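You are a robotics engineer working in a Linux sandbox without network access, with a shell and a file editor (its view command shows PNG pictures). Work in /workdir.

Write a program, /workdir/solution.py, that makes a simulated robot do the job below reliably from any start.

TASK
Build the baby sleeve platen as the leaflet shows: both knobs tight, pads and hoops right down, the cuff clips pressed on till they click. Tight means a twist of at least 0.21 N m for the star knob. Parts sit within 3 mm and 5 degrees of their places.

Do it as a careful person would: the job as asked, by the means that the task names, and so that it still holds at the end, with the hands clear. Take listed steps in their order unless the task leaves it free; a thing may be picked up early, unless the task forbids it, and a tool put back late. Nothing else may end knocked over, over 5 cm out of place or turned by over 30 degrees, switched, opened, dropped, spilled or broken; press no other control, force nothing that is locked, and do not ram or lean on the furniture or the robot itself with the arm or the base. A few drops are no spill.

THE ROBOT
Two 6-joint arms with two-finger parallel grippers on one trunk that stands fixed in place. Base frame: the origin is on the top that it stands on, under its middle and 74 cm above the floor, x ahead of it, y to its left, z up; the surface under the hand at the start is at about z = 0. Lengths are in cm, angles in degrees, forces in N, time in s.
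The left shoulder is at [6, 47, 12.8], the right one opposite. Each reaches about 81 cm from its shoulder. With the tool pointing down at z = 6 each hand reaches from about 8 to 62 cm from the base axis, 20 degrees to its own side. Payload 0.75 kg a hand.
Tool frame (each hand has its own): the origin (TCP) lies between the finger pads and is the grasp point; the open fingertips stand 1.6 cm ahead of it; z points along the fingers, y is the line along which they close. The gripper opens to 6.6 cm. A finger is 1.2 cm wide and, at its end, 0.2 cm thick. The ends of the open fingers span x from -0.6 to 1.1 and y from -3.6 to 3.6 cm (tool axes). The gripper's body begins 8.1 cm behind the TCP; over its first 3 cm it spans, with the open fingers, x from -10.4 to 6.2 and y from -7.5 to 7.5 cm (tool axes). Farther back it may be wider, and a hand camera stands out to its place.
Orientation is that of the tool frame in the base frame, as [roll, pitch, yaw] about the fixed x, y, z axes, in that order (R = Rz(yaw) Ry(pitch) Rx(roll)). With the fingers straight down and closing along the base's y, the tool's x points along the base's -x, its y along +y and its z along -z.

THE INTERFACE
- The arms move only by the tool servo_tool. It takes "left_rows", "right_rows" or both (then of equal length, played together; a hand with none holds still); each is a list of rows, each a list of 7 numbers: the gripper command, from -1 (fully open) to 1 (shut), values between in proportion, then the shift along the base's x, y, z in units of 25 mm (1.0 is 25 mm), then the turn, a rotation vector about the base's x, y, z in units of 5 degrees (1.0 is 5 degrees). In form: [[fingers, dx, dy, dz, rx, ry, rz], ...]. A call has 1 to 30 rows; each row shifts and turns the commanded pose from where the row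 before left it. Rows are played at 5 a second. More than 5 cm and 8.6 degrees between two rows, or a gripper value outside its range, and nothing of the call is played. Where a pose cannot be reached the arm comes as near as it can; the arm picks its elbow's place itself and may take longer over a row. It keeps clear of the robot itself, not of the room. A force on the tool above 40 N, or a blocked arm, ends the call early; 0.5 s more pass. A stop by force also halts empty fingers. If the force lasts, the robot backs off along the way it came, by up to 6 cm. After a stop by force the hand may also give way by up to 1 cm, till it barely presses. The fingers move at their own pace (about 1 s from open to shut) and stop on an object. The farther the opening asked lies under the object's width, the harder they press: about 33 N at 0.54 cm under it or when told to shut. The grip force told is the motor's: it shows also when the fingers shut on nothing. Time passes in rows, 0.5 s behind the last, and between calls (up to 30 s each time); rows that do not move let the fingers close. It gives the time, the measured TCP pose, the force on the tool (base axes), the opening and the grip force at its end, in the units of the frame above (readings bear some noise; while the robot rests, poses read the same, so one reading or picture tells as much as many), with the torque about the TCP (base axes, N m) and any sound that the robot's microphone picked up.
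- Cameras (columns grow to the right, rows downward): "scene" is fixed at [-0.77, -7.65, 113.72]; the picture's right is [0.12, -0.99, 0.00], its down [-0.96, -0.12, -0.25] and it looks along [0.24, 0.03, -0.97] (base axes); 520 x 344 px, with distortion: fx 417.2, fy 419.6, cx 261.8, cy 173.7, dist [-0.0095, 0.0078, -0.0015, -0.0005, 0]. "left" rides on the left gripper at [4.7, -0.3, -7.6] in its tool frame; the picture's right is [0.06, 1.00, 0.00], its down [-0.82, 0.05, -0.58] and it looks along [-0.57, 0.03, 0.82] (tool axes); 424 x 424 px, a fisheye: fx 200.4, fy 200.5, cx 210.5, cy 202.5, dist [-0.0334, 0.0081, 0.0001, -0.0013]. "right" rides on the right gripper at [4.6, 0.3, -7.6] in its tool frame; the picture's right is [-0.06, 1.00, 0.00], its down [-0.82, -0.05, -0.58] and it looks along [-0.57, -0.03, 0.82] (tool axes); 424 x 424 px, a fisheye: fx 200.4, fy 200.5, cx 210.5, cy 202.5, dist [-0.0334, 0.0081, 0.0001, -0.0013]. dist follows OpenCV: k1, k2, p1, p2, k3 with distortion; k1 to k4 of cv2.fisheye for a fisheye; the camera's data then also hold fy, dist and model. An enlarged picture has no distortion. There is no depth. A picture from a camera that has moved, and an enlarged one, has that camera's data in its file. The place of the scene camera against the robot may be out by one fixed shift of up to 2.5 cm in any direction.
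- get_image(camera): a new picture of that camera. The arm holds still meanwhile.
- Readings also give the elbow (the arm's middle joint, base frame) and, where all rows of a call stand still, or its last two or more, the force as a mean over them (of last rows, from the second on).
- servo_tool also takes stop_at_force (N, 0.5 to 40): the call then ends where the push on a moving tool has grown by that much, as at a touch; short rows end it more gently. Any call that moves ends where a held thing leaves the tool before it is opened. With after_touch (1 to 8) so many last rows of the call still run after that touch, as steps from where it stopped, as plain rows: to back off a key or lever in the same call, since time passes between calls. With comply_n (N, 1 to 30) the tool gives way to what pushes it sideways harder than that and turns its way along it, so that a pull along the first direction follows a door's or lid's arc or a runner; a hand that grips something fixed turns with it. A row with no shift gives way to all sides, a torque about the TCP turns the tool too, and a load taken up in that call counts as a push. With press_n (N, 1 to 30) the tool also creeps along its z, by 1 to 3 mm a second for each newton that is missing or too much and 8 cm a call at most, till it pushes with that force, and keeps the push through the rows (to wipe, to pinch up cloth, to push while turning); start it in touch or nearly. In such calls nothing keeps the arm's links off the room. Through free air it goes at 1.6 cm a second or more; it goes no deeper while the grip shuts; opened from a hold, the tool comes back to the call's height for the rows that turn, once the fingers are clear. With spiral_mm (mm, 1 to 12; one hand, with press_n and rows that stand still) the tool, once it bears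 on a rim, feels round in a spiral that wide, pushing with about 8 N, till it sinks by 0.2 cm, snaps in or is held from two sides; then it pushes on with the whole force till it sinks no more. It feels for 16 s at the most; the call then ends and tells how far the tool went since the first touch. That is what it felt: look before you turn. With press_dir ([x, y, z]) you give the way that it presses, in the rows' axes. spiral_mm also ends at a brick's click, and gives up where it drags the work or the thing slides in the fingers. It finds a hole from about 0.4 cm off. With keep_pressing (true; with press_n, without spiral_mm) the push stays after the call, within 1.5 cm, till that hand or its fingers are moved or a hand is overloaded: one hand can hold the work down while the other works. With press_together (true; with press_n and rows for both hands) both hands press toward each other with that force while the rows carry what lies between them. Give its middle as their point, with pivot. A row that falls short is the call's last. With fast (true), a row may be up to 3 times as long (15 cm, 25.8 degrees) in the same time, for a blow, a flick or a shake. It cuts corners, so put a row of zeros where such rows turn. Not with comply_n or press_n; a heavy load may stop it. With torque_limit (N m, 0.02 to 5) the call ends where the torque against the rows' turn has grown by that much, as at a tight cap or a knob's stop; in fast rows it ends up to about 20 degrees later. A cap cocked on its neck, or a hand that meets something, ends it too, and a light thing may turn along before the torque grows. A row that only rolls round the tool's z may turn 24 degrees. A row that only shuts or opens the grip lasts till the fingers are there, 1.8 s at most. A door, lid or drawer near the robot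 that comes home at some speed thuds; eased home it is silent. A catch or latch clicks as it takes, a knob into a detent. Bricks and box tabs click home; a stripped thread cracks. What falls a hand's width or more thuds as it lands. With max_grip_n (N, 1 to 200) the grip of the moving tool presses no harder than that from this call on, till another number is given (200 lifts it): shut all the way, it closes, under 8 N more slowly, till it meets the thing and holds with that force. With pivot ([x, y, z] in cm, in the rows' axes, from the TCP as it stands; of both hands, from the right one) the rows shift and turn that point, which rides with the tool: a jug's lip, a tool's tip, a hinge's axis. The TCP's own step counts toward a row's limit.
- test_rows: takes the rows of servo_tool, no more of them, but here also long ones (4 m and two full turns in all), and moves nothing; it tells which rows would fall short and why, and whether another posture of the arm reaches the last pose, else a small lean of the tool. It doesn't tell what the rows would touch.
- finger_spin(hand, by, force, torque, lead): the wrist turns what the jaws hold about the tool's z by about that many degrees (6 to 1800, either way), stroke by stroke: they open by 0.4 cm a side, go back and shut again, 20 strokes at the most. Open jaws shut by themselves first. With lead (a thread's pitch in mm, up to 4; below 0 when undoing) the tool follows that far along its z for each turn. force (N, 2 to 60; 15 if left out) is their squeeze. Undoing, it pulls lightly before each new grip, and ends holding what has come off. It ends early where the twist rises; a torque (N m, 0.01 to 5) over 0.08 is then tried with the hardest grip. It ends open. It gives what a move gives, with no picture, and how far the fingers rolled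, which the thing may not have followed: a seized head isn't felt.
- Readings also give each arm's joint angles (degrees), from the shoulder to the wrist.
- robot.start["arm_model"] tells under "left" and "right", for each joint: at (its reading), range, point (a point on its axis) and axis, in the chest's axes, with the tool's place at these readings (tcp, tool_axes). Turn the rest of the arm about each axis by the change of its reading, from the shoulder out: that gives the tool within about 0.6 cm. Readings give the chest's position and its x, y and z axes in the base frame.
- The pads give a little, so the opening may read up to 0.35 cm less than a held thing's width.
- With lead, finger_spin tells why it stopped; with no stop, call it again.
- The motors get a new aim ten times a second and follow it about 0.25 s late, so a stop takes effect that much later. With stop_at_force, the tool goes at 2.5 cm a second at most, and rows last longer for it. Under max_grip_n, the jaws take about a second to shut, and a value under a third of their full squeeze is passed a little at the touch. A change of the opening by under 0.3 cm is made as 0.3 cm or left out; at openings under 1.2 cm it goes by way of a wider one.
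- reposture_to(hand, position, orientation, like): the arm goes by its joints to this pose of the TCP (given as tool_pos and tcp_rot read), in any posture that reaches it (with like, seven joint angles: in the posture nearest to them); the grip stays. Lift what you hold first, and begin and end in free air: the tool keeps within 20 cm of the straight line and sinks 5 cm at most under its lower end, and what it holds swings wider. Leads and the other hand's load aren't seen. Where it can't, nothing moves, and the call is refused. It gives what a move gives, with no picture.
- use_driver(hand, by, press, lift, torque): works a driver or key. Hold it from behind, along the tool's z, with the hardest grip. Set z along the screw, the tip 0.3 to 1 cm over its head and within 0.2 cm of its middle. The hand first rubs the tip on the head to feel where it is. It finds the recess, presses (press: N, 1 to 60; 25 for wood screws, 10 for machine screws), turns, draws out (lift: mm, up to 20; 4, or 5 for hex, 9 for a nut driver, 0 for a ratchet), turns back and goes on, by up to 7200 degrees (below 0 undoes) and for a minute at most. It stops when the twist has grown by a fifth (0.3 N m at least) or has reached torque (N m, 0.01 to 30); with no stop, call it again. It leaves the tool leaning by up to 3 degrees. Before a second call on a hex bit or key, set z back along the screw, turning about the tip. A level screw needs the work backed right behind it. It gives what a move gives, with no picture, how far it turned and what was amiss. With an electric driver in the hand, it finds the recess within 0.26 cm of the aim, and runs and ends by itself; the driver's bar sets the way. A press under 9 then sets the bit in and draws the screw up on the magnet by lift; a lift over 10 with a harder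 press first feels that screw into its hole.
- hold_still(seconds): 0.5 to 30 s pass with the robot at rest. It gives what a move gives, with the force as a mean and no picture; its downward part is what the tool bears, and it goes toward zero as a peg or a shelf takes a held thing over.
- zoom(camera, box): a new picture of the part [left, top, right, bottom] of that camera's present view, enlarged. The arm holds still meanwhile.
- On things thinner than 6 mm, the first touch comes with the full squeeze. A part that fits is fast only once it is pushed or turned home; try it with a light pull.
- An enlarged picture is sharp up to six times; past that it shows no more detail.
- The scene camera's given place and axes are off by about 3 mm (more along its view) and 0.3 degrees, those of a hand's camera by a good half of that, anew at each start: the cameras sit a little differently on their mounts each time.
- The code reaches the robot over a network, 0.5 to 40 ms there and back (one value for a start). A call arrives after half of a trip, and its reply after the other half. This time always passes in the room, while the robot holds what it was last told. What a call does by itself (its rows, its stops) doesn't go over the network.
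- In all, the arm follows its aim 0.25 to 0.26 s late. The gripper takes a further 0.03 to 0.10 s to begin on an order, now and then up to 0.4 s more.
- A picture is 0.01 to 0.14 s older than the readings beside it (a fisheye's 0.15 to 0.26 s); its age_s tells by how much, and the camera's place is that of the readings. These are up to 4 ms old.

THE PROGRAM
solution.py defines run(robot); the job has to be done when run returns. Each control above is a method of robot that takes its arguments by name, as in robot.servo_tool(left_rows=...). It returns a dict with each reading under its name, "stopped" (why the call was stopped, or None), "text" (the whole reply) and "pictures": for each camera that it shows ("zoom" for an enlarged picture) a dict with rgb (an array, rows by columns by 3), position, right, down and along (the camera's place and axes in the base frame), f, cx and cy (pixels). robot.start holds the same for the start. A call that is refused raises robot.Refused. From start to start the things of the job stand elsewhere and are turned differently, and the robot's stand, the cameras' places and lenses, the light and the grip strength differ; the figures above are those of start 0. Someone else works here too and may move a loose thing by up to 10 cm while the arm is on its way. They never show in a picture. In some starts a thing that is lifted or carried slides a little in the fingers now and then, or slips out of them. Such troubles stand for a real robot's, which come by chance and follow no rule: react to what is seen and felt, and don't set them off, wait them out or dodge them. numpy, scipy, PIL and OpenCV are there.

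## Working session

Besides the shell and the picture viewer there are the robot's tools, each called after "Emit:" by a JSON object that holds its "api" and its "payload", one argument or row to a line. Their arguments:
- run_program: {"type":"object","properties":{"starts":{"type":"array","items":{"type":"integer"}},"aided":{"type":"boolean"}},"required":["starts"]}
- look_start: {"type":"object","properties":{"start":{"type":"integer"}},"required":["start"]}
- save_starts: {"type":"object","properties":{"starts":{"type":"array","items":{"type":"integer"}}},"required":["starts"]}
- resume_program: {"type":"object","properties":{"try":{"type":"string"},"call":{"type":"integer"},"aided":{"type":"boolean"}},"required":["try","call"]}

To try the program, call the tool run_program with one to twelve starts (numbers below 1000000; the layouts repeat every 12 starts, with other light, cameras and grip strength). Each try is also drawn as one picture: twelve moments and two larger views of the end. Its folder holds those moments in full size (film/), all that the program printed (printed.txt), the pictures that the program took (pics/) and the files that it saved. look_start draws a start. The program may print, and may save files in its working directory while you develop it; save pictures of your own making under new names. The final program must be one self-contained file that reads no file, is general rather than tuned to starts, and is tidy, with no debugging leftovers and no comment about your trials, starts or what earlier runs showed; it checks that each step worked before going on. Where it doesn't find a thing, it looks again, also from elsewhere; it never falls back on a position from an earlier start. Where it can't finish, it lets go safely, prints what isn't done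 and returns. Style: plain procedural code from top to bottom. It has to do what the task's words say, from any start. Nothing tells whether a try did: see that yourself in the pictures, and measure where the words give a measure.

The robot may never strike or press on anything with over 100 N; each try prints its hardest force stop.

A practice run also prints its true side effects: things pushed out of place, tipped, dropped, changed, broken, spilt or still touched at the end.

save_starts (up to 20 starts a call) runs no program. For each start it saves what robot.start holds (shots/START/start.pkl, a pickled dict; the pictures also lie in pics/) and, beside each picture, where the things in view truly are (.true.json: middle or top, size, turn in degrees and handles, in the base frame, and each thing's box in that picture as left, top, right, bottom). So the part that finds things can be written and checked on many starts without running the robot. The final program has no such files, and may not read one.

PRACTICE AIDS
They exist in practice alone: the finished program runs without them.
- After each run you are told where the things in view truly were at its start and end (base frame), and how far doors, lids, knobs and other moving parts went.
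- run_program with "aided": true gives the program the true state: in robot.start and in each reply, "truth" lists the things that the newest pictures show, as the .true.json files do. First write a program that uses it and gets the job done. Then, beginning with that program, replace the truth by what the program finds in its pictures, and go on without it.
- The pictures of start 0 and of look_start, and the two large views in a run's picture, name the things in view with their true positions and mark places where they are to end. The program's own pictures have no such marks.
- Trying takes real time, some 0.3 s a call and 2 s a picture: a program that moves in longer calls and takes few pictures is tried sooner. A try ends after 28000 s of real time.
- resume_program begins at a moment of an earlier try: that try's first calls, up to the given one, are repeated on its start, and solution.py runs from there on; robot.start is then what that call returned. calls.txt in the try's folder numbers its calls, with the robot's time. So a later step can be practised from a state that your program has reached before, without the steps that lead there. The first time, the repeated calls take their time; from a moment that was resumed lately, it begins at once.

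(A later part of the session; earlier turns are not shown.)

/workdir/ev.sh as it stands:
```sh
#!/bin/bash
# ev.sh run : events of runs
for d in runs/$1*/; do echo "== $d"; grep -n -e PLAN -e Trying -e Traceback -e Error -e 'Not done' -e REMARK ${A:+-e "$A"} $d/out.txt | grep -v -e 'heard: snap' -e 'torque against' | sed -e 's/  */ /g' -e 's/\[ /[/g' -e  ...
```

Emit:
{"api": "run_program", "payload": {
  "starts": [46,59,44,39,36,37],
  "aided": true
}}

```text
start 46: the program ran to its end; ended at 2407 s after 1653 calls; force stops 0; side effects: none; picture: runs/047_start46/film.png
truly, at the start (base frame, cm): platen base middle [26.2, -1.1, 3.2], turned -94.0 degrees; bed riser middle [9.2, 18.9, 1.5], turned 87.0 degrees; sleeve bed middle [23.6, 29.4, 0.8], turned -92.0 degrees; bed pad middle [45.5, 9.4, 0.5], turned 120.0 degrees; small hoop middle [51.0, 30.9, 0.7], turned 107.0 degrees; bed riser middle [18.8, -25.1, 1.5], turned -71.0 degrees; sleeve bed middle [3.7, -22.8, 0.8], turned 75.0 degrees; bed pad middle [38.0, -11.8, 0.5], turned -90.0 degrees; small hoop middle [45.6, -35.1, 0.7], turned -122.0 degrees; bridge bar middle [43.0, -17.3, 0.5], turned -5.0 degrees; cuff clip middle [35.0, 36.8, 0.8], turned 172.0 degrees; star knob middle [37.2, 27.2, 1.2], turned -173.0 degrees; cuff clip middle [39.1, -52.4, 0.8], turned -38.0 degrees; star knob middle [22.4, -42.1, 1.2], turned 179.0 degrees; leaflet middle [64.9, -5.1, 13.3], turned -89.0 degrees
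truly, at the end (base frame, cm): platen base middle [26.2, -1.1, 3.2], turned -94.0 degrees; bed riser middle [21.7, -1.1, 2.5], turned -94.0 degrees; sleeve bed middle [30.9, 1.9, 4.8], turned -94.0 degrees; bed pad middle [22.2, 7.0, 5.7], turned -94.0 degrees; small hoop middle [22.1, 7.0, 5.1], turned 86.0 degrees; bed riser middle [30.7, -1.7, 2.5], turned -94.0 degrees; sleeve bed middle [21.8, 2.6, 4.8], turned -94.0 degrees; bed pad middle [31.2, 6.3, 5.7], turned -94.0 degrees; small hoop middle [31.2, 6.3, 5.1], turned -95.0 degrees; bridge bar middle [25.6, -9.3, 4.9], turned -95.0 degrees; cuff clip middle [21.3, -5.3, 5.8], turned 86.0 degrees; star knob middle [30.0, -9.7, 6.5], turned 17.0 degrees; cuff clip middle [30.3, -5.9, 5.8], turned -94.0 degrees; star knob middle [21.1, -9.0, 6.5], turned -127.0 degrees
next None []

start 59: the program ran to its end; ended at 2349 s after 1578 calls; force stops 0; side effects: none; picture: runs/047_start59/film.png
truly, at the start (base frame, cm): platen base middle [17.3, 3.1, 3.2], turned 108.0 degrees; bed riser middle [29.7, 29.1, 1.5], turned -84.0 degrees; sleeve bed middle [20.4, 31.9, 0.8], turned -99.0 degrees; bed pad middle [32.0, 2.2, 0.5], turned -86.0 degrees; small hoop middle [42.5, 29.8, 0.7], turned -145.0 degrees; bed riser middle [45.4, -15.2, 1.5], turned -76.0 degrees; sleeve bed middle [50.3, -41.1, 0.8], turned -97.0 degrees; bed pad middle [38.0, -6.8, 0.5], turned -90.0 degrees; small hoop middle [31.0, -24.7, 0.7], turned -88.0 degrees; bridge bar middle [46.7, 4.8, 0.5], turned -141.0 degrees; cuff clip middle [42.8, 46.8, 0.8], turned -92.0 degrees; star knob middle [31.5, 42.9, 1.2], turned 140.0 degrees; cuff clip middle [14.1, -36.0, 0.8], turned 34.0 degrees; star knob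 middle [37.5, -49.8, 1.2], turned 32.0 degrees; orange block middle [31.5, 94.5, 9.1], turned -86.0 degrees; folded teal shirt middle [36.2, 94.7, 6.5], turned -90.0 degrees
truly, at the end (base frame, cm): platen base middle [23.5, 10.7, 3.2], turned 109.0 degrees; bed riser middle [27.6, 12.5, 2.5], turned 109.0 degrees; sleeve bed middle [20.3, 6.1, 4.8], turned 109.0 degrees; bed pad middle [21.7, 2.0, 5.7], turned 109.0 degrees; small hoop middle [30.3, 5.0, 5.1], turned -71.0 degrees; bed riser middle [19.2, 9.6, 2.5], turned 110.0 degrees; sleeve bed middle [28.9, 9.1, 4.8], turned 109.0 degrees; bed pad middle [30.3, 4.9, 5.7], turned 109.0 degrees; small hoop middle [21.7, 2.0, 5.1], turned -71.0 degrees; bridge bar middle [20.7, 18.6, 4.9], turned 109.0 degrees; cuff clip middle [26.3, 16.6, 5.8], turned 109.0 degrees; star knob middle [25.0, 20.0, 6.5], turned -51.0 degrees; cuff clip middle [17.7, 13.6, 5.8], turned -71.0 degrees; star knob middle [16.5, 17.0, 6.5], turned 90.0 degrees
next None [('knob', 2)]

start 44: the program ran to its end; ended at 2858 s after 2006 calls; force stops 0; side effects: none; picture: runs/047_start44/film.png
truly, at the start (base frame, cm): platen base middle [25.5, 3.8, 3.2], turned -87.0 degrees; bed riser middle [48.1, 22.3, 1.5], turned -82.0 degrees; sleeve bed middle [8.2, 28.6, 0.8], turned -130.0 degrees; bed pad middle [28.3, 26.4, 0.5], turned -98.0 degrees; small hoop middle [38.7, 33.1, 0.7], turned -94.0 degrees; bed riser middle [27.5, -20.5, 1.5], turned -63.0 degrees; sleeve bed middle [11.6, -23.9, 0.8], turned 116.0 degrees; bed pad middle [38.0, -1.8, 0.5], turned -90.0 degrees; small hoop middle [55.4, -24.6, 0.7], turned -54.0 degrees; bridge bar middle [44.8, 3.9, 0.5], turned 20.0 degrees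; cuff clip middle [27.7, 39.8, 0.8], turned -53.0 degrees; star knob middle [57.6, 35.9, 1.2], turned 55.0 degrees; cuff clip middle [35.4, -41.3, 0.8], turned -43.0 degrees; star knob middle [27.3, -42.1, 1.2], turned 5.0 degrees; leaflet middle [63.2, 7.0, 13.3], turned -87.0 degrees
truly, at the end (base frame, cm): platen base middle [25.5, 3.8, 3.2], turned -87.0 degrees; bed riser middle [20.9, 3.3, 2.5], turned -88.0 degrees; sleeve bed middle [29.8, 7.3, 4.8], turned -88.0 degrees; bed pad middle [29.7, 11.6, 5.7], turned 92.0 degrees; small hoop middle [20.5, 11.4, 5.1], turned -87.0 degrees; bed riser middle [29.9, 3.8, 2.5], turned -87.0 degrees; sleeve bed middle [20.8, 7.0, 4.8], turned -87.0 degrees; bed pad middle [20.5, 11.4, 5.7], turned -87.0 degrees; small hoop middle [29.7, 11.7, 5.1], turned -87.0 degrees; bridge bar middle [25.9, -4.4, 4.9], turned -88.0 degrees; cuff clip middle [30.1, -0.6, 5.8], turned 92.0 degrees; star knob middle [21.3, -4.6, 6.5], turned 44.0 degrees; cuff clip middle [21.1, -0.9, 5.8], turned -88.0 degrees; star knob middle [30.3, -4.2, 6.5], turned -178.0 degrees
next None [('bar', 2)]

start 39: the program ran to its end; ended at 2294 s after 1598 calls; force stops 0; side effects: none; picture: runs/047_start39/film.png
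truly, at the start (base frame, cm): platen base middle [23.4, 2.1, 3.2], turned -7.0 degrees; bed riser middle [31.5, 22.1, 1.5], turned -91.0 degrees; sleeve bed middle [17.5, 29.7, 0.8], turned -103.0 degrees; bed pad middle [41.4, 2.3, 0.5], turned -67.0 degrees; small hoop middle [40.2, 28.1, 0.7], turned -99.0 degrees; bed riser middle [27.5, -27.9, 1.5], turned -82.0 degrees; sleeve bed middle [7.8, -22.2, 0.8], turned 109.0 degrees; bed pad middle [51.6, -11.4, 0.5], turned 92.0 degrees; small hoop middle [43.3, -26.3, 0.7], turned -12.0 degrees; bridge bar middle [49.1, 5.1, 0.5], turned 173.0 degrees; cuff clip middle [29.0, 40.4, 0.8], turned 53.0 degrees; star knob middle [33.4, 47.1, 1.2], turned -167.0 degrees; cuff clip middle [21.7, -46.4, 0.8], turned 156.0 degrees; star knob middle [41.4, -37.4, 1.2], turned 0.0 degrees; leaflet middle [65.7, -7.2, 13.3], turned -92.0 degrees
truly, at the end (base frame, cm): platen base middle [23.7, 0.6, 3.2], turned 5.0 degrees; bed riser middle [23.5, 5.1, 2.5], turned 5.0 degrees; sleeve bed middle [19.9, 4.7, 4.8], turned 6.0 degrees; bed pad middle [15.5, 4.2, 5.7], turned -174.0 degrees; small hoop middle [15.5, 4.3, 5.1], turned -174.0 degrees; bed riser middle [24.2, -3.9, 2.5], turned 4.0 degrees; sleeve bed middle [20.7, -4.2, 4.8], turned 5.0 degrees; bed pad middle [16.3, -4.5, 5.7], turned -176.0 degrees; small hoop middle [16.3, -4.5, 5.1], turned -175.0 degrees; bridge bar middle [31.9, 1.2, 4.9], turned -177.0 degrees; cuff clip middle [27.8, 5.4, 5.8], turned 5.0 degrees; star knob middle [31.5, 5.7, 6.6], turned -164.0 degrees; cuff clip middle [28.5, -3.6, 5.8], turned 5.0 degrees; star knob middle [32.3, -3.2, 6.6], turned 151.0 degrees
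next None [('knob', 3)]

start 36: the program ran to its end; ended at 1940 s after 1261 calls; force stops 2, the hardest at 43 N; side effects: none; picture: runs/047_start36/film.png
truly, at the start (base frame, cm): platen base middle [20.5, -1.9, 3.2], turned 94.0 degrees; bed riser middle [28.1, 26.2, 1.5], turned -87.0 degrees; sleeve bed middle [18.5, 25.5, 0.8], turned -81.0 degrees; bed pad middle [44.2, 3.2, 0.5], turned -171.0 degrees; small hoop middle [44.4, 30.7, 0.7], turned 171.0 degrees; bed riser middle [1.6, -26.8, 1.5], turned -70.0 degrees; sleeve bed middle [23.1, -33.6, 0.8], turned -85.0 degrees; bed pad middle [34.9, -15.5, 0.5], turned -100.0 degrees; small hoop middle [38.7, -35.5, 0.7], turned 175.0 degrees; bridge bar middle [42.7, -18.2, 0.5], turned -180.0 degrees; cuff clip middle [34.6, 42.1, 0.8], turned -172.0 degrees; star knob middle [46.5, 46.5, 1.2], turned -146.0 degrees; cuff clip middle [38.8, -48.4, 0.8], turned -112.0 degrees; star knob middle [44.9, -48.5, 1.2], turned -3.0 degrees; folded teal shirt middle [36.2, 89.7, 6.5], turned -90.0 degrees
truly, at the end (base frame, cm): platen base middle [28.8, -4.5, 3.2], turned 96.0 degrees; sleeve bed middle [33.4, -7.4, 4.8], turned 95.0 degrees; bed pad middle [26.5, 46.3, 0.5], turned -91.0 degrees; small hoop middle [44.4, 30.7, 0.7], turned 171.0 degrees; sleeve bed middle [24.7, -8.3, 4.8], turned 96.0 degrees; bed pad middle [15.3, -28.5, 0.5], turned -87.0 degrees; small hoop middle [38.7, -35.5, 0.7], turned 175.0 degrees; bridge bar middle [28.0, 3.7, 4.9], turned 97.0 degrees; cuff clip middle [34.6, 42.1, 0.8], turned -172.0 degrees; star knob middle [23.5, 3.3, 6.6], turned 5.0 degrees; cuff clip middle [38.8, -48.4, 0.8], turned -112.0 degrees; star knob middle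 [32.4, 4.2, 6.8], turned -23.0 degrees
next knob [('hoop', 0), ('hoop', 0), ('pad', 0), ('pad', 0), ('knob', 2), ('clip', 0), ('clip', 0)]

start 37: the program ran to its end; ended at 2240 s after 1553 calls; force stops 0; side effects: none; picture: runs/047_start37/film.png
truly, at the start (base frame, cm): platen base middle [20.4, 7.0, 3.2], turned 40.0 degrees; bed riser middle [30.4, 33.6, 1.5], turned -103.0 degrees; sleeve bed middle [11.1, 29.4, 0.8], turned 175.0 degrees; bed pad middle [39.2, 15.0, 0.5], turned -90.0 degrees; small hoop middle [43.1, 33.4, 0.7], turned -129.0 degrees; bed riser middle [28.2, -17.7, 1.5], turned -66.0 degrees; sleeve bed middle [11.4, -26.4, 0.8], turned 122.0 degrees; bed pad middle [37.0, -3.4, 0.5], turned -91.0 degrees; small hoop middle [41.3, -23.0, 0.7], turned 93.0 degrees; bridge bar middle [45.5, 0.8, 0.5], turned 163.0 degrees; cuff clip middle [21.4, 50.2, 0.8], turned 50.0 degrees; star knob middle [42.4, 47.5, 1.2], turned -125.0 degrees; cuff clip middle [28.1, -34.9, 0.8], turned 79.0 degrees; star knob middle [49.5, -36.8, 1.2], turned -111.0 degrees; leaflet middle [63.1, 10.3, 13.3], turned -90.0 degrees
truly, at the end (base frame, cm): platen base middle [24.1, 11.2, 3.2], turned 31.0 degrees; bed riser middle [22.0, 15.1, 2.5], turned 31.0 degrees; sleeve bed middle [18.9, 13.4, 4.8], turned 31.0 degrees; bed pad middle [19.7, 3.4, 5.7], turned -149.0 degrees; small hoop middle [15.1, 11.2, 5.1], turned 31.0 degrees; bed riser middle [26.6, 7.5, 2.5], turned 31.0 degrees; sleeve bed middle [23.5, 5.6, 4.8], turned 31.0 degrees; bed pad middle [15.1, 11.1, 5.7], turned -149.0 degrees; small hoop middle [19.7, 3.4, 5.1], turned -149.0 degrees; bridge bar middle [31.1, 15.5, 4.9], turned 31.0 degrees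; cuff clip middle [25.7, 17.5, 5.8], turned -150.0 degrees; star knob middle [28.8, 19.3, 6.6], turned -114.0 degrees; cuff clip middle [30.3, 9.7, 5.8], turned 31.0 degrees; star knob middle [33.5, 11.6, 6.6], turned 104.0 degrees
next None []
```

```bash
cd /workdir; W=100 ./ev.sh 047 | cut -c1-900
```

```text
== runs/047_start36/
114:pad R 7 >[15. -30. 0.] 13.1 t 92.0; 160:base R rake [28.1 -4.1 0. ] 10.1 t 142.2; 206:pad L 2 >[27. 45. 0.] 17.3 t 202.0; 255:riser R rake [6.7 -25.8 0. ] 10.9 t 248.3; 326:riser L 7 t316.3; 437:riser R 9 t480.1; 551:bed R 7 t627.9; 650:bed L 9 t752.7; 680: REMARK L [-65. -6. 124. 6. 73. 13.] [0.1 8.8 6.8 0.2 -15.4 -0.5] stopped in row 6 (left hand): ; 
681:Trying again: stopped in row 6 (L hand): the held thing left the tool; the commanded pose is now; 
692:bed L 9 t783.0; 793:bar R 8 t887.9; 894:knob L 0 t1018.2; 925: REMARK L [-1. 12. 99. 0. 67. -161.] [0.1 6.2 7.1 -0.2 -13.7 -0. ] stopped in row 7 (left hand):; 
926:Trying again: stopped in row 7 (L hand): the held thing left the tool; the commanded pose is now; 
937:knob L 131 >[30. 30. 0.] 17.7 t 1053.4; 956: REMARK L [-25. 12. 133. 76. 43. 102.] [1.3 -4.6 -1.1 -5.8 -0.5 8.2] stopped in row 4 (left hand; 
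957:Trying again: stopped in row 4 (L hand): the force on the tool changed by as much as was asked; ; 
962:knob L 131 >[30. 30. 0.] 19.8 t 1103.8; 981: REMARK L [-24. 11. 133. 75. 40. 104.] [4.7 -6.1 1. -9.3 -7.8 7.3] stopped in row 4 (left hand):; 
982:Trying again: stopped in row 4 (L hand): the force on the tool changed by as much as was asked; ; 
987:knob L 132 >[33. 48. 0.] 20.4 t 1138.3; 1006: REMARK L [-20. 9. 133. 73. 32. -76.] [0.5 0.4 -0.2 -0.7 -0.7 0.9] stopped in row 1 (left hand); 
1007:Trying again: stopped in row 1 (L hand): the force on the tool passed its limit at 43 N ; 
1012:knob L 132 >[33. 48. 0.] 22.4 t 1173.7; 1031: REMARK L [-20. 9. 134. 75. 32. -78.] [0.2 0.6 -0.1 -0.5 -0.6 0.4] stopped in row 1 (left hand); 
1032:Trying again: stopped in row 1 (L hand): the force on the tool passed its limit at 40 N ; 
1037:knob L 131 >[30. 30. 0.] 23.9 t 1208.8; 1085:knob L 20 t1266.1; 1187: REMARK L [-67. 24. 85. 2. 72. 128.] [0.8 -1. 3.3 -1.5 -3.5 -246.3] stopped in row 21 (left han; 
1218:knob R 113 >[27. 15. 0.] 24.0 t 1591.4; 1270:knob L 15 t1648.3; 1303:Trying again: the hand can't get to the knob; 
1307:knob L 10 t1672.5; 1381: REMARK L [-58. 34. 71. 2. 77. -139.] [0.4 0. -1.2 -1.2 -1.2 18.6] stopped in row 4 (left hand); 
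1382:Trying again: stopped in row 4 (L hand): the held thing left the tool; the commanded pose is no; 
1386:knob L ('fasten', 1) [0. 0. 0.] 2.1 t 1784.5; 1395:Trying again: the platen is not where it was; 
1404:knob L ('fasten', 2) [0. 0. 0.] 2.1 t 1807.8; 1456: REMARK L [-59. 32. 71. 1. 75. -125.] [-0.1 0.7 0.7 -0.2 0.1 4.5] stopped in row 3 (left hand):; 
1457:Trying again: stopped in row 3 (L hand): the held thing left the tool; the commanded pose is no; 
1461:Not done: 1 of the knobs, not built in or not seen to be home; 1462:Not done: 2 of the pads, not built in or not seen to be home; 1463:Not done: 2 of the hoops, not built in or not seen to be home; 1464:Not done: 2 of the clips, not built in or not seen to be home; 
== runs/047_start37/
251:riser L 0 >[27. 42. 0.] 12.3 t 153.2; 300:pad L 7 >[33. 48. 0.] 13.6 t 211.1; 347:base L rake [24.3 14.4 0. ] 8.8 t 262.5; 383: REMARK L [-43. 10. 115. -4. 54. -79.] [-1.3 0.2 -0.1 0.7 0.4 -2.9] stopped in row 4 (left hand); 
384:Trying again: the base won't slide; 
394:bed R rake [15.5 -21.6 0. ] 4.9 t 318.8; 438:riser L 0 t361.9; 549:riser R 8 t496.2; 662:bed L 0 t613.5; 789:bed R 7 t780.9; 891:bar L 9 t873.7; 992:knob L 0 t963.8; 1102: REMARK L [-48. 6. 112. -6. 62. -109.] [-0. 0.6 0.6 0.2 -0. -9.7] stopped in row 3 (left hand):; 
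1134:knob R 10 >[27. 0. 0.] 15.7 t 1241.4; 1183:knob L 10 t1280.2; 1295: REMARK L [-49. 21. 90. -6. 69. -108.] [-0.2 0.9 0.4 0.4 0.3 -14. ] stopped in row 4 (left hand; 
1327:pad L 7 t1572.3; 1417:pad L 1 t1681.0; 1506:hoop L 2 t1751.8; 1597:hoop R 8 t1833.3; 1690:clip L 23 >[27. 36. 0.] 13.9 t 1960.9; 1739:clip L 0 t2015.9; 1835:clip R 23 >[27. 0. 0.] 16.2 t 2094.2; 1887:clip L 3 t2143.8; 
== runs/047_start39/
114:pad R rake [51.5 -9.6 0. ] 8.2 t 95.3; 154:riser R 7 t132.9; 266:riser L 0 t236.3; 377:bed L 1 t356.4; 396:Trying again: the bed is not where it was; 
407:bed L 7 t382.8; 510:bed R 10 >[27. -36. 0.] 17.1 t 475.6; 556:bed R 9 t521.0; 655:bar L 9 t606.8; 757:knob L 0 t704.6; 866: REMARK L [-61. 29. 80. 0. 72. -81.] [2.9 -0.4 0.2 -0.6 -1.9 249.9] stopped in row 20 (left hand; 
872: REMARK L [-58. 27. 81. -1. 69. -53.] [-0.2 0.9 0.5 0.3 0.3 -2.7] stopped in row 3 (left hand): ; 
892:knob L ('fasten', 0) [0. 0. 0.] 1.9 t 1011.0; 922: REMARK L [-58. 28. 79. -2. 71. 167.] [0. 0.9 0.6 0.1 -0.2 -5.2] stopped in row 3 (left hand): t; 
942:knob L ('fasten', 0) [0. 0. 0.] 1.9 t 1050.2; 972: REMARK L [-58. 28. 79. -2. 70. 166.] [-0.1 1.1 0.3 0.2 0.5 -4.1] stopped in row 3 (left hand): ; 
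993:knob R 0 t1085.5; 1054:Trying again: can't make out the seat of the knob; 
1076:knob R 15 t1163.1; 1181: REMARK R [60. 35. 66. 0. 79. 24.] [-0.4 -1.8 5.2 1.6 -4.5 -149.1] stopped in row 30 (right han; 
1213:pad R 2 t1451.6; 1304:pad L 1 t1528.9; 1396:hoop L 9 t1612.3; 1486:hoop R 9 t1736.8; 1577:clip L 23 >[27. 36. 0.] 14.2 t 1864.5; 1625:clip L 3 t1912.1; 1771:clip R 17 >[26.4 -35. 0.8] 24.7 t 2101.0; 1818:clip R 23 >[27. -48. 0.] 14.2 t 2147.6; 1864:clip R 3 t2188.3; 1955:Not done: 1 of the knobs, not built in or not seen to be home; 
== runs/047_start44/
113:pad L 7 >[24. 48. 0.] 12.6 t 91.7; 158:bed R rake [14.6 -21.5 0. ] 3.7 t 131.2; 201:riser R 7 t174.7; 307: REMARK R [63. 31. 71. 4. 65. 145.] [-0.8 -14.2 17.2 0.5 -2.9 -0.4] stopped in row 6 (right hand; 
308:Trying again: stopped in row 6 (R hand): the held thing L the tool; the commanded pose is now th; 
345:riser L 7 t432.1; 358:Trying again: the riser is not where it was; 
398:riser R 0 t475.9; 412:Trying again: the riser is not where it was; 
452:riser L 1 t517.7; 465:Trying again: the riser is not where it was; 
471:riser R 9 t529.7; 483:Trying again: the riser lies another way round; 
487:riser R 62 >[27.1 -33.2 0.8] 17.1 t 548.3; 524: REMARK R [62. 15. 75. -8. 93. -40.] [0.2 2.6 12.7 3.6 -17.6 11.3] heard: thud | stopped in row ; 
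525:Trying again: stopped in row 5 (R hand): the held thing L the tool; the commanded pose is now th; 
568:riser R 1 t603.5; 683:riser L 16 t715.5; 825:bed R 23 t913.5; 962:bed L 30 >[15. 30. 0.] 16.0 t 1065.3; 981: REMARK L [-70. -23. 157. -18. 39. -102.] [0. -2.9 -1.9 1.4 5. -1.9] left : row 3 (row 3: the ar; 
982: REMARK L [-70. -23. 157. -19. 39. -102.] [-0.3 0.5 0.3 0.1 -0.1 -0.1] left : row 1 (row 1: the ; 
996:Trying again: the hand can't get to the bed; 
1001:bed L 36 >[15. 30. 0.] 16.7 t 1091.5; 1046:bed L 0 t1126.7; 1148:bar L 7 t1255.6; 1248:bar R ('fasten', 10) [0. 0. 0.] 1.9 t 1392.9; 1313:knob R 0 t1433.8; 1348: REMARK R [21. -14. 126. -4. 68. 110.] [-6.1 -7.3 9.7 -0.3 -2.6 23.9] stopped in row 6 (right h; 
1349:Trying again: stopped in row 6 (R hand): the held thing L the tool; the commanded pose is now t; 
1360:knob L 10 t1463.2; 1467: REMARK L [-75. 43. 53. 2. 85. 79.] [0.1 -1.8 5.4 -0.5 -4.8 -199.8] stopped in row 12 (left han; 
1475: REMARK L [-73. 41. 57. -0. 81. -71.] [-0.8 0.4 1.6 1.7 -0.5 -60.1] stopped in row 13 (left han; 
1507:knob R 3 >[27. -36. 0.] 16.3 t 1834.9; 1557:knob R 20 t1886.5; 1660: REMARK R [61. 32. 72. -2. 77. 154.] [0.8 -0.5 2.8 -1.7 -2.4 -274.5] stopped in row 27 (right h; 
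1692:pad L 0 t2161.3; 1791:pad L 9 t2250.4; 1884:hoop L 7 t2354.3; 1974:hoop R 4 t2431.3; 2065:clip L 23 >[27. 36. 0.] 14.4 t 2549.0; 2113:clip L 0 t2598.2; 2206:clip R 23 >[27. -45. 0.] 15.9 t 2686.5; 2253:clip R 0 t2726.6; 
== runs/047_start46/
221:bed L 0 >[24. 39. 0.] 13.1 t 144.2; 267:riser L rake [10.2 18.4 0. ] 5.4 t 191.6; 311:bed R rake [7.5 -24.5 0. ] 17.6 t 226.6; 355:bed R rake [7.5 -23.7 0. ] 15.7 t 269.0; 395:riser R 7 t305.7; 507:riser L 23 t455.7; 622:bed L 0 t570.0; 723:bed R rake [11.8 -25.5 0. ] 6.9 t 679.9; 765:bed R 9 t716.3; 869:bar R 0 t848.2; 993:knob R 10 t1046.2; 1102: REMARK R [68. 15. 98. -1. 67. -120.] [-0.1 0.8 0.4 0. 0.2 -4.8] stopped in row 3 (right hand):; 
1133:knob L 8 >[45. -12. 0.] 20.5 t 1345.3; 1186:knob R 0 t1391.2; 1292: REMARK R [56. 23. 87. 2. 73. 153.] [1. -0.4 2.1 -2.5 -1.9 -291.8] stopped in row 30 (right han; 
1324:pad L 0 t1682.8; 1415:pad R 2 t1755.6; 1509:hoop L 7 t1849.2; 1600:hoop R 2 t1949.5; 1691:clip R 23 >[27. -48. 0.] 14.3 t 2086.7; 1737:clip R 0 t2132.4; 1830:clip L 29 >[28. 36.6 0.8] 27.6 t 2219.9; 1877:clip L 23 >[27. 36. 0.] 16.8 t 2263.4; 1924:clip L 0 t2301.0; 
== runs/047_start59/
114:riser L 0 >[27. 48. 0.] 13.1 t 93.0; 162:bed L 0 >[15. 30. 0.] 12.8 t 148.6; 206:pad R 0 >[24. -48. 0.] 14.8 t 203.1; 253:pad R 14 >[15. -27. 0.] 15.2 t 263.4; 299:base L rake [23.4 9.8 0. ] 10.1 t 322.1; 340: REMARK L [-50. 17. 105. 1. 60. -73.] [-1.3 -0.4 0.2 0.5 -0. -0.8] stopped in row 5 (left hand):; 
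341:Trying again: the base won't slide; 
352:riser L 0 t383.9; 463:riser R 16 t495.9; 512: REMARK R [69. 57. 20. 10. 96. 143.] [-0.6 1.7 -5.2 0. 3.4 -0.6] right : row 2 (row 2: joint 3 a; 
576:bed L 0 t633.8; 678:bed R 2 t756.5; 778:bar L 1 t886.5; 874:knob L 20 t1000.5; 983: REMARK L [-53. 3. 117. -1. 63. -103.] [-0.2 0.5 0.6 0.3 -0.1 -16.9] stopped in row 4 (left hand; 
991: REMARK L [-53. 3. 117. -0. 63. -83.] [-0.5 0.6 0.5 0.4 0.1 -16. ] stopped in row 5 (left hand):; 
1023:knob R 85 >[39. 9. 0.] 20.8 t 1324.2; 1076:knob L 0 t1369.9; 1190: REMARK L [-69. 0. 120. -1. 62. -111.] [-0.1 0.5 0.5 0.1 -0.1 -11.6] stopped in row 3 (left han; 
1220:knob L ('fasten', 2) [0. 0. 0.] 1.5 t 1664.5; 1250: REMARK L [-70. 1. 119. 0. 63. -98.] [-0.1 0.5 0.6 0.2 -0.1 -6.5] stopped in row 3 (left hand):; 
1281:pad R 9 t1699.1; 1373:pad R 9 t1797.8; 1461:hoop L 0 t1864.1; 1555:hoop R 2 t1947.6; 1647:clip L 23 >[27. 36. 0.] 14.2 t 2037.0; 1695:clip L 0 t2086.1; 1786:clip R 48 >[27. -12. 0.] 20.3 t 2195.1; 1838:clip L 1 t2241.4; 
```

```bash
cd /workdir && cat > seg2.sh <<'EOF'
#!/bin/bash
# seg2.sh run a,b : short log
sed -n $2p runs/$1/out.txt | grep -v -e '\[rec' -e MARK -e surprise ${X:+-e "$X"} | sed -e 's/  */ /g' -e 's/\[ /[/g' -e 's/ sd .*//' | cut -c1-${W:-150}
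EOF
chmod +x seg2.sh; X=orient ./seg2.sh 047_start36 925,1060; X=orient ./seg2.sh 047_start36 1270,1460 | grep -v -e steered -e support
```

```text
Trying again: stopped in row 7 (left hand): the held thing left the tool; the commanded pose is now the measured one
 TRUE star knob [46.6, 46.6, 1.4] -144.0 13 [-0.1, 3.0]
 TRUE star knob [44.9, -48.5, 1.2] -3.0 0 [0.0, 2.3]
 travel left [0. -20. 100. 0. 100. 0.] ways 1 room 3.7 2.5
 travel right [0. -20. 100. 0. 100. 0.] ways 1 room 11.4 2.5
 find knob [46. 43.8 1.4] 82 3 0.85 217 0.85 1.0
 find knob [16.3 -35.9 1.4] 82 11 0.45 62 0.74 0.81
 find knob [16.2 -33.4 1.4] 82 -4 0.47 91 0.62 0.75
 plan knob [50. 50. 50. 50.]
PLAN knob left 131 False [30. 30. 0.] 17.7 t 1053.4
 travel left [-19. -3. 130. 52. 38. 128.] ways 1 room 4.6 2.5
 measure knob [-0.01 -0.01 0.04 11.73 1.08 -0.84] 0.89 98 [0.75, 0.89, 0.86, 0.84, 0.71, 0.64]
 cover 0.85
 steered [0.08 0.06 0.1 ] [-0.4 -0.4 0.1]
 measure knob [-0.04 0.29 -0.13 11.65 1.17 1.16] 0.86 108 [0.7, 0.86, 0.83, 0.7, 0.62, 0.62]
 cover 0.83
Trying again: stopped in row 4 (left hand): the force on the tool changed by as much as was asked; the commanded pose now lies on the row's line, as f
 TRUE star knob [45.3, 45.1, 1.4] 116.0 82 [-0.7, 3.4]
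 TRUE star knob [44.9, -48.5, 1.2] -3.0 0 [0.0, 2.3]
 plan knob [50. 50. 50. 50.]
PLAN knob left 131 False [30. 30. 0.] 19.8 t 1103.8
 travel left [-19. -4. 130. 53. 38. 128.] ways 1 room 4.5 2.5
 measure knob [0.02 -0.13 -0.13 0.09 -0.4 0.27] 0.84 92 [0.72, 0.81, 0.84, 0.81, 0.72, 0.67]
 cover 0.82
 steered [-0.09 -0.04 -0.02] [0.3 0. -0.1]
 measure knob [0. 0.04 -0.05 11.69 1. -1.65] 0.89 132 [0.72, 0.89, 0.88, 0.75, 0.64, 0.62]
 cover 0.76
Trying again: stopped in row 4 (left hand): the force on the tool changed by as much as was asked; the commanded pose now lies on the row's line, as f
 TRUE star knob [45.3, 45.1, 1.4] 116.0 82 [-0.7, 3.4]
 TRUE star knob [44.9, -48.5, 1.2] -3.0 0 [0.0, 2.3]
 plan knob [50. 50. 50. 50.]
PLAN knob left 132 False [33. 48. 0.] 20.4 t 1138.3
 travel left [-19. -3. 128. 52. 37. -50.] ways 1 room 3.1 2.5
 measure knob [-0.03 0. 0.06 0.36 0.13 0.38] 0.9 155 [0.44, 0.85, 0.9, 0.54, 0.45, 0.45]
 cover 0.81
 steered [0.02 -0.08 -0.01] [-0.1 -0.3 0.2]
 measure knob [0.02 0.02 -0.02 0.8 0.21 0.28] 0.88 157 [0.41, 0.73, 0.88, 0.48, 0.35, 0.32]
 cover 0.85
Trying again: stopped in row 1 (left hand): the force on the tool passed its limit at 43 N (the readings are from after the stop); the commanded pose 
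 TRUE star knob [45.3, 45.1, 1.4] 116.0 82 [-0.7, 3.4]
 TRUE star knob [44.9, -48.5, 1.2] -3.0 0 [0.0, 2.3]
 plan knob [50. 50. 50. 50.]
PLAN knob left 132 False [33. 48. 0.] 22.4 t 1173.7
 travel left [-19. -3. 128. 52. 38. -50.] ways 1 room 3.3 2.5
 measure knob [-0.04 -0.01 0.06 0.48 0.09 -0.16] 0.86 148 [0.45, 0.82, 0.86, 0.47, 0.33, 0.45]
 cover 0.82
 steered [-0.05 0.11 0.16] [0. 0.1 -0.3]
 measure knob [0.02 0.02 -0.01 0.79 0.15 0.24] 0.87 154 [0.41, 0.75, 0.87, 0.49, 0.36, 0.41]
 cover 0.85
Trying again: stopped in row 1 (left hand): the force on the tool passed its limit at 40 N (the readings are from after the stop); the commanded pose 
 TRUE star knob [45.3, 45.1, 1.4] 116.0 82 [-0.7, 3.4]
 TRUE star knob [44.9, -48.5, 1.2] -3.0 0 [0.0, 2.3]
 plan knob [50. 50. 50. 50.]
PLAN knob left 131 False [30. 30. 0.] 23.9 t 1208.8
 travel left [-19. -3. 130. 52. 38. 128.] ways 2 room 3.5 2.4
 measure knob [0.02 -0.1 -0.06 0.01 0.15 1.23] 0.75 54 [0.74, 0.74, 0.75, 0.73, 0.72, 0.68]
 cover 0.81
 steered [-0.01 0.01 0.07] [-0.2 -0.1 0.1]
 measure knob [0.01 -0.09 0.11 0.27 -0.37 -1.33] 0.89 136 [0.74, 0.87, 0.89, 0.73, 0.67, 0.64]
 cover 0.8
 steered [0.08 0.02 0.21] [0.6 -0.5 -0. ]
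PLAN knob left 15 True [8.2 -4.5 5.4] 3.7 t 1648.3
 travel right [0. -20. 100. 0. 100. 0.] ways 1 room 2.1 1.3
 travel left [-57. 6. 107. 1. 65. -94.] ways 1 room 5.2 2.5
 measure knob [-0.08 -0.12 0.68 0.03 -0.36 -0.56] 0.77 132 [0.76, 0.76, 0.77, 0.75, 0.76, 0.28]
 cover 0.83
 measure knob [0.05 -0.22 -0.75 -1.5 1.88 1.14] 0.58 100 [0.52, 0.52, 0.52, 0.58, 0.31, 0.36]
 cover 0.87
 measure knob [-0.12 0.09 0.62 -0.46 -0.37 -0.65] 0.78 135 [0.77, 0.77, 0.77, 0.78, 0.78, 0.4]
 cover 0.85
 closed in [-0.17 -0.17 0.53 -1.19 1.44 -0.15]
Trying again: the hand can't get to the knob
 TRUE star knob [25.2, 5.7, 6.6] -9.0 0 [5.4, 7.7]
 TRUE star knob [26.7, 16.4, 1.2] -54.0 0 [0.0, 2.3]
PLAN knob left 10 True [8.2 -4.5 5.4] 3.7 t 1672.5
 travel left [-58. 5. 107. 1. 66. -23.] ways 1 room 3.8 2.5
 measure knob [0.02 0.17 0.05 -0.23 -1. 0.67] 0.49 85 [0.39, 0.47, 0.48, 0.49, 0.38, 0.38]
 cover 0.84
 find knob [27.1 14.8 1.3] 0 0 0.74 128 0.83 1.0
 find knob [33.6 17.3 1.4] 82 87 0.07 4 0.0 0.12
 find knob [26.5 7.4 1.4] 81 54 0.3 7 0.0 0.06
 measure knob [0. 0.01 0.05 -0.18 -0.31 -0.92] 0.86 148 [0.86, 0.85, 0.86, 0.85, 0.85, 0.35]
 cover 0.85
 measure knob [0. 0.01 0.02 0.08 -0.07 0.05] 0.87 149 [0.86, 0.87, 0.86, 0.86, 0.87, 0.4]
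 cover 0.83
 closed in [-0.06 0.02 0.02 0.05 0.04 0.06]
 width 2.72 33.2
 load knob [0.02 0.01 0.02 0.07 0.13 0.05] 0.91 133 
 view (array([1.4, -2.7]), np.float64(0.05))
 travel left [-58. 40. 49. 1. 89. 40.] ways 1 room 3.1 2.5
 load knob [0.03 0.01 0.02 -0.2 0.07 0.05] 0.97 164 
 load knob [0.04 0.01 -0.01 -0.06 0.15 -0. ] 0.97 141 
 entered [-0.01 -0.03 -0.4 ] [-0.4, 1.1, 0.8]
 load knob [0.04 0.01 -0. 0.06 0.18 -0.16] 0.96 140 
 state [[0.03, -0.03, 0.58]] [-0.3 0.7 0.2]
 stroke 168.0 [34.29 2.9 8.61] [2.2, -1.6, 2.8] [0.17, -0.16, 0.06] False
 measure knob [0.06 -0.01 0.02 -0.57 -1.65 1.19] 0.9 158 [0.9, 0.89, 0.89, 0.9, 0.9, 0.38]
 knob [0.06 -0.01 0.02 -0.57 -1.65 1.19] 0.9 [34.2 2.96 6.01]
 width 2.76 33.1
 stroke 167.0 [34.17 2.92 8.31] [2.0, -3.2, 8.3] [0.13, -0.03, 0.07] False
 measure knob [-0.92 -0.26 0.24 -1.39 -0.46 31.18] 0.94 188 [0.93, 0.38, 0.26, 0.32, 0.53, 0.94]
 knob [-0.92 -0.26 0.24 -1.39 -0.46 31.18] 0.94 [33.23 2.78 5.93]
Trying again: stopped in row 4 (left hand): the held thing left the tool; the commanded pose is now the measured one
 TRUE star knob [23.8, 3.5, 6.6] 3.0 0 [5.4, 7.7]
 TRUE star knob [32.7, 4.2, 7.0] -139.0 0 [5.9, 8.2]
PLAN knob left ('fasten', 1) None [0. 0. 0.] 2.1 t 1784.5
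 travel left [-57. 32. 57. 1. 89. 112.] ways 1 room 2.2 1.9
 measure knob [-0.09 -0.1 0.03 -0.13 -0.09 18.12] 0.3 51 [0.24, 0.23, 0.27, 0.26, 0.3, 0.24]
 cover 0.29
Trying again: the platen is not where it was
 TRUE star knob [23.8, 3.5, 6.6] 3.0 0 [5.4, 7.7]
 TRUE star knob [32.7, 4.2, 7.0] -139.0 0 [5.9, 8.2]
 travel left [0. -20. 100. 0. 100. 0.] ways 1 room 8.6 2.5
 travel left [0. -20. 100. 0. 100. 0.] ways 1 room 8.6 2.5
 travel right [0. -20. 100. 0. 100. 0.] ways 1 room 11.4 2.5
 find platen [(array([9. , -48.9, 0. ]), -92, 0.13, 157), (array([9. , -49.1, 0.1]), 89, 0.11, 117), (array([29.9, -11.6, -0.3]), -84, 0.28, 1114), (a
PLAN knob left ('fasten', 2) None [0. 0. 0.] 2.1 t 1807.8
 travel left [-58. 31. 59. 1. 89. 27.] ways 1 room 6.8 2.5
 measure knob [0.01 -0.04 0.43 0.1 0.04 36.61] 0.85 167 [0.85, 0.84, 0.3, 0.85, 0.85, 0.85]
 cover 0.91
 measure knob [-0.05 -0.04 0.4 -0.77 0.1 36.75] 0.87 149 [0.87, 0.86, 0.32, 0.86, 0.86, 0.87]
 cover 0.92
 measure knob [-0.06 -0.05 0.38 -0.65 0.51 -35.23] 0.91 156 [0.9, 0.91, 0.41, 0.9, 0.9, 0.9]
 cover 0.92
 closed in [0.03 -0.08 0.09 -0.92 -0.6 -0.29]
 width 2.72 32.7
 stroke 169.0 [32.96 2.7 8.52] [1.3, -4.1, 1.4] [-0.11, -0.16, 0.05] False
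 measure knob [-0.01 0.03 0.02 0.45 -1.12 20.04] 0.93 160 [0.91, 0.35, 0.93, 0.93, 0.93, 0.93]
 knob [-0.01 0.03 0.02 0.45 -1.12 20.04] 0.93 [32.92 2.68 5.85]
 width 2.76 32.9
 stroke 166.0 [33.01 2.59 8.1 ] [2.6, -3.6, 6.8] [0.2, -0.07, 0.07] False
 measure knob [-0.11 0.08 0.1 -0.96 0.85 3.11] 0.9 159 [0.9, 0.9, 0.9, 0.9, 0.9, 0.89]
 knob [-0.11 0.08 0.1 -0.96 0.85 3.11] 0.9 [32.95 2.73 5.76]
 width 2.76 33.0
 stroke 166.0 [32.94 2.62 8.39] [2.8, -4.9, 5.5] [0.1, -0.15, 0.04] False
 measure knob [-0.07 -0.01 -0.07 -1.93 0.73 -3.83] 0.9 155 [0.9, 0.9, 0.89, 0.89, 0.9, 0.38]
 knob [-0.07 -0.01 -0.07 -1.93 0.73 -3.83] 0.9 [32.89 2.73 5.7 ]
 width 2.72 32.6
 stroke 167.0 [32.9 2.67 8.21] [2.7, -4.0, 7.8] [0.12, -0.05, 0.04] False
 measure knob [0.04 -0.03 0.03 -1.7 0.37 5.28] 0.93 163 [0.91, 0.93, 0.93, 0.93, 0.92, 0.31]
 knob [0.04 -0.03 0.03 -1.7 0.37 5.28] 0.93 [32.95 2.77 5.58]
Trying again: stopped in row 3 (left hand): the held thing left the tool; the commanded pose is now the measured one
 TRUE star knob [23.5, 3.3, 6.6] 5.0 0 [5.4, 7.7]
 TRUE star knob [32.4, 4.2, 6.8] -23.0 0 [5.6, 7.9]
 travel left [0. -20. 100. 0. 100. 0.] ways 1 room 4.1 2.5
```

```bash
cd /workdir && grep -h -B3 'held thing left' runs/04[0-5]*/out.txt | grep -A3 '^  knob' | grep -c REMARK; X=orient ./seg2.sh 047_start39 845,892 | grep -v -e steered -e width; echo; X=orient ./seg2.sh 047_start39 918,992 | grep -v -e steered -e width -e travel;  echo; ./seg2.sh 047_start59 1190,1219 | grep -v -e steered -e width -e travel
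```

```text
0
 stroke 166.0 [33.41 7.25 8.22] [3.0, -4.4, 5.3] [0.04, -0.04, 0.04] False
 measure knob [-0.05 0. -0.06 -1.62 1.19 -33.3 ] 0.94 184 [0.94, 0.93, 0.26, 0.93, 0.94, 0.94]
 knob [-0.05 0. -0.06 -1.62 1.19 -33.3 ] 0.94 [33.4 7.35 5.53]
 stroke 166.0 [33.39 7.28 7.98] [1.0, -4.4, 6.3] [0.04, 0.05, 0.06] False
 measure knob [0.01 0.05 0.02 -1.32 -1.46 -0.32] 0.9 155 [0.89, 0.88, 0.9, 0.89, 0.9, 0.3]
 knob [0.01 0.05 0.02 -1.32 -1.46 -0.32] 0.9 [33.4 7.4 5.41]
 stroke 167.0 [33.31 7.35 7.72] [0.6, -2.1, 6.0] [-0.25, 0.02, 0.0] False
 measure knob [-0.2 0.4 0.05 -0.38 0.32 -26.62] 0.86 110 [0.79, 0.8, 0.86, 0.83, 0.82, 0.82]
 knob [-0.2 0.4 0.05 -0.38 0.32 -26.62] 0.86 [33.16 7.79 5.21]
 stroke 166.0 [32.89 7.62 7.63] [-1.6, 0.4, 8.7] [-0.14, 0.15, 0.07] False
 measure knob [0.09 -0.09 0.15 -1.62 -0.16 7.15] 0.88 161 [0.32, 0.85, 0.88, 0.86, 0.79, 0.64]
 knob [0.09 -0.09 0.15 -1.62 -0.16 7.15] 0.88 [32.97 7.72 5.24]
 stroke -53.0 [32.93 7.63 7.8 ] [0.1, 0.1, 1.2] [-0.02, 0.0, -0.44] True
 twists [0, -0.08, 0.14, 0.42, 0.43]
 travel left [-54. 18. 86. -2. 73. -48.] ways 1 room 3.4 2.5
 travel left [-62. 35. 59. -1. 83. -55.] ways 1 room 3.3 2.5
 measure knob [0. 0. 0. 0. 0. -24.] 0.0 0 [0.0, 0.0, 0.0, 0.0, 0.0, 0.0]
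 TRUE star knob [31.6, 6.0, 6.6] -164.0 0 [5.4, 7.7]
 TRUE star knob [41.4, -37.4, 1.2] 0.0 0 [0.0, 2.3]
PLAN knob left ('fasten', 0) None [0. 0. 0.] 1.9 t 1011.0

 cover 0.92
 closed in [0.01 0. -0.05 -0.05 0.33 0.33]
 stroke 167.0 [32.76 7.73 7.9 ] [0.1, -0.3, -0.7] [-0.07, 0.0, -0.22] True
 twists [0, 0.01, 0.32, 0.39, 0.38]
 measure knob [0. 0. 0. 0. 0. -24.] 0.0 0 [0.0, 0.0, 0.0, 0.0, 0.0, 0.0]
 TRUE star knob [31.6, 6.0, 6.6] -164.0 0 [5.4, 7.7]
 TRUE star knob [41.4, -37.4, 1.2] 0.0 0 [0.0, 2.3]
PLAN knob left ('fasten', 0) None [0. 0. 0.] 1.9 t 1050.2
 measure knob [-0.56 0.46 -0.17 0.16 -0.71 39.83] 0.9 166 [0.9, 0.9, 0.35, 0.87, 0.9, 0.9]
 cover 0.96
 measure knob [-0.63 0.48 -0.04 -0.61 0.25 -31.9 ] 0.91 156 [0.91, 0.47, 0.38, 0.36, 0.84, 0.91]
 cover 0.94
 measure knob [-0.62 0.49 -0.09 -0.36 -0.12 -32.09] 0.91 157 [0.91, 0.53, 0.33, 0.35, 0.4, 0.91]
 cover 0.92
 closed in [0.04 0.05 0.08 -0.11 0.29 0.25]
 stroke 166.0 [33.02 7.52 8.16] [1.8, -0.2, 1.5] [0.03, 0.06, -0.32] True
 twists [0, -0.04, 0.27, 0.34, 0.36, 0.42]
 measure knob [0. 0. 0. 0. 0. -24.] 0.0 0 [0.0, 0.0, 0.0, 0.0, 0.0, 0.0]
 TRUE star knob [31.6, 6.0, 6.6] -165.0 0 [5.4, 7.7]
 TRUE star knob [41.4, -37.4, 1.2] 0.0 0 [0.0, 2.3]
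 plan knob [3.7]

 stroke -111.0 [15.19 15.5 7.92] [0.4, 0.2, -0.1] [0.03, 0.03, -0.26] True
 twists [0, 0.0, 0.16, 0.26, 0.26, 0.32, 0.3, 0.34, 0.18, 0.32, 0.33, 0.3, 0.3, 0.21, 0.34, 0.33, 0.31, 0.32, 0.4, 0.3, 0.33, 0.32, 0.34, 0.38, 0.4]
 orient platen [-0.03 0.07 -0.02 0.02 0.88 0.49] 0.71 583
 orient loose [0. 0. 0. 0. 0. 0.] 0.0 0
 support 7 [-0.02 0.04 0.07 -0.3 0.14 -0.06] 0.73 699 [0.01 0.01 0.02 0.09 0.1 0.06]
 support 1 [-0.02 -0.05 -0. 0.02 -0.03 0.27] 0.75 156 [0.02 0.02 0.04 0.18 0.2 0.08]
 orient platen [0. -0.02 0.02 0.28 -0.03 0.12] 0.76 629
 orient loose [0.02 0.04 -0.03 0.06 0.15 -0.25] 0.98 239
 support 7 [-0.01 0. 0.01 -0.11 -0.03 -0. ] 0.81 719 [0.01 0.01 0.02 0.11 0.15 0.09]
 support 1 [-0.01 -0.02 -0.01 0.08 0.04 0.15] 0.74 87 [0.02 0.02 0.03 0.18 0.21 0.17]
 measure knob [-0.06 0.05 0.22 0.96 -0.8 36.03] 0.84 280 [0.83, 0.82, 0.31, 0.84, 0.84, 0.84]
 state [[-0.06, 0.05, 0.22]] [1.3 -0.1 -36. ]
 TRUE star knob [25.0, 20.0, 6.5] -51.0 0 [5.4, 7.7]
 TRUE star knob [16.5, 17.0, 6.5] 91.0 0 [5.4, 7.7]
```

```bash
cd /workdir && sed -n 866,1076p runs/047_start39/out.txt | grep -A2 -e 'orient platen' -e 'find platen' -e TRUE.*base | grep -e 'orient pl' -e surprise -e 'find pl' | sed -e 's/  */ /g' -e 's/\[ /[/g' -e 's/ sd .*//' | cut -c1-200; grep -n -e twists runs/047*/out.txt | cut -c1-200
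```

```text
 orient platen [-0.01 0.71 -0.08 1.01 0.64 -7.06] 0.26 151
 orient platen [-0.14 0.36 0.25 1.75 1.58 -1.66] 0.23 132
 orient platen [0.12 0.01 0.05 -0.87 0.01 -0.1 ] 0.2 181
 orient platen [-0.01 0.99 -0.77 1.25 -2.15 -6.56] 0.24 158
 orient platen [-0.04 0.87 -0.67 0.69 -2.04 -6.33] 0.22 139
 orient platen [-0. 0.16 0.09 1.29 1.97 -0.71] 0.19 158
 orient platen [-0.06 0.17 -0.2 2.51 0.58 -1.43] 0.22 177
 orient platen [-0.02 0.03 -0.04 -0.11 0.84 -0.4 ] 0.21 187
 orient platen [0.03 1.02 -0.59 0.63 -2.4 -7.62] 0.28 186
 orient platen [-0.02 0.86 -0.68 0.75 -2. -6.43] 0.21 130
 orient platen [-0.19 0.22 0.04 1.81 2.39 -0.79] 0.19 158
 orient platen [-0. 0.07 0.09 0.41 0.23 -0.76] 0.2 154
 orient platen [0. 0. 0. 0. 0. 0.] 0.0 0
 orient platen [0. 0. 0. 0. 0. 0.] 0.0 0
 orient platen [0. 0. 0. 0. 0. 0.] 0.0 0
 orient platen [-0.04 0.24 -0.36 2.34 0.11 -2.04] 0.26 186
 orient platen [-0.2 0.31 -0.1 1.96 0.88 -0.64] 0.2 153
 orient platen [-0.11 0.29 -0.04 1.79 0.51 -0.87] 0.21 155
 find platen [(array([10.6, -46.6, -0. ]), -91, 0.14, 144), (array([10.9, -46.1, 0.1]), 89, 0.11, 129), (array([19.9, 1.9, -0.3]), -174, 0.31, 1032), (array([25.1, 2.5, 0. ]), 6, 0.72, 2166)]
 orient platen [0. 0. 0. 0. 0. 0.] 0.0 0
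runs/047_start36/out.txt:1189:  twists [0, -0.02, 0.25, 0.28, 0.32, 0.27, 0.33, 0.33, 0.34, 0.33, 0.36, 0.35, 0.29, 0.31, 0.34, 0.38, 0.36, 0.39, 0.37, 0.35, 0.33, 0.34, 0.42, 0.33, 0.24]
runs/047_start37/out.txt:1104:  twists [0, 0.14, 0.22, 0.29, 0.27, 0.31, 0.29, 0.32, 0.31, 0.3, 0.31, 0.41, 0.35, 0.38, 0.4]
runs/047_start37/out.txt:1297:  twists [0, -0.03, 0.21, 0.22, 0.23, 0.19, 0.28, 0.25, 0.3, 0.33, 0.29, 0.3, 0.33, 0.29, 0.29, 0.31, 0.31, 0.33, 0.34, 0.3, 0.39, 0.41]
runs/047_start39/out.txt:874:  twists [0, -0.08, 0.14, 0.42, 0.43]
runs/047_start39/out.txt:924:  twists [0, 0.01, 0.32, 0.39, 0.38]
runs/047_start39/out.txt:974:  twists [0, -0.04, 0.27, 0.34, 0.36, 0.42]
runs/047_start39/out.txt:1183:  twists [0, 0.05, 0.24, 0.26, 0.24, 0.23, 0.32, 0.32, 0.14, 0.31, 0.34, 0.27, 0.22, 0.4, 0.41]
runs/047_start44/out.txt:1469:  twists [0, 0.01, 0.27, 0.05, 0.07, 0.06, 0.09, 0.05, 0.07, 0.03, 0.08, 0.06, 0.03, 0.06, 0.05, 0.06, 0.05, 0.06, 0.05, 0.04, 0.05, 0.05, 0.07, 0.03, 0.02]
runs/047_start44/out.txt:1477:  twists [0, -0.04, 0.19, 0.22, 0.24, 0.2, 0.22, 0.23, 0.25, 0.22, 0.3, 0.26, 0.27, 0.31, 0.26, 0.3, 0.32, 0.34, 0.29, 0.33, 0.35, 0.31, 0.28, 0.37, 0.3]
runs/047_start44/out.txt:1662:  twists [0, 0.07, 0.25, 0.3, 0.33, 0.31, 0.35, 0.28, 0.36, 0.29, 0.37, 0.31, 0.33, 0.35, 0.35, 0.29, 0.41, 0.36]
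runs/047_start46/out.txt:1104:  twists [0, 0.0, 0.25, 0.25, 0.29, 0.26, 0.27, 0.3, 0.33, 0.3, 0.32, 0.32, 0.33, 0.33, 0.39, 0.36, 0.37, 0.32, 0.37, 0.31, 0.34, 0.35, 0.32, 0.39, 0.42]
runs/047_start46/out.txt:1294:  twists [0, 0.0, 0.25, 0.32, 0.33, 0.33, 0.34, 0.36, 0.34, 0.31, 0.33, 0.45]
runs/047_start59/out.txt:985:  twists [0, -0.02, 0.22, 0.23, 0.2, 0.25, 0.19, 0.2, 0.19, 0.16, 0.15, 0.15, 0.15, 0.19, 0.19, 0.2, 0.17, 0.1, 0.12, 0.23, 0.24, 0.26, 0.26, 0.31, 0.32]
runs/047_start59/out.txt:993:  twists [0, 0.0, 0.25, 0.32, 0.36, 0.33, 0.31, 0.34, 0.29, 0.3, 0.3, 0.34, 0.34, 0.3, 0.38, 0.36, 0.35, 0.39, 0.39]
runs/047_start59/out.txt:1192:  twists [0, 0.0, 0.16, 0.26, 0.26, 0.32, 0.3, 0.34, 0.18, 0.32, 0.33, 0.3, 0.3, 0.21, 0.34, 0.33, 0.31, 0.32, 0.4, 0.3, 0.33, 0.32, 0.34, 0.38, 0.4]
runs/047_start59/out.txt:1252:  twists [0, 0.02, 0.27, 0.29, 0.34, 0.43]
```

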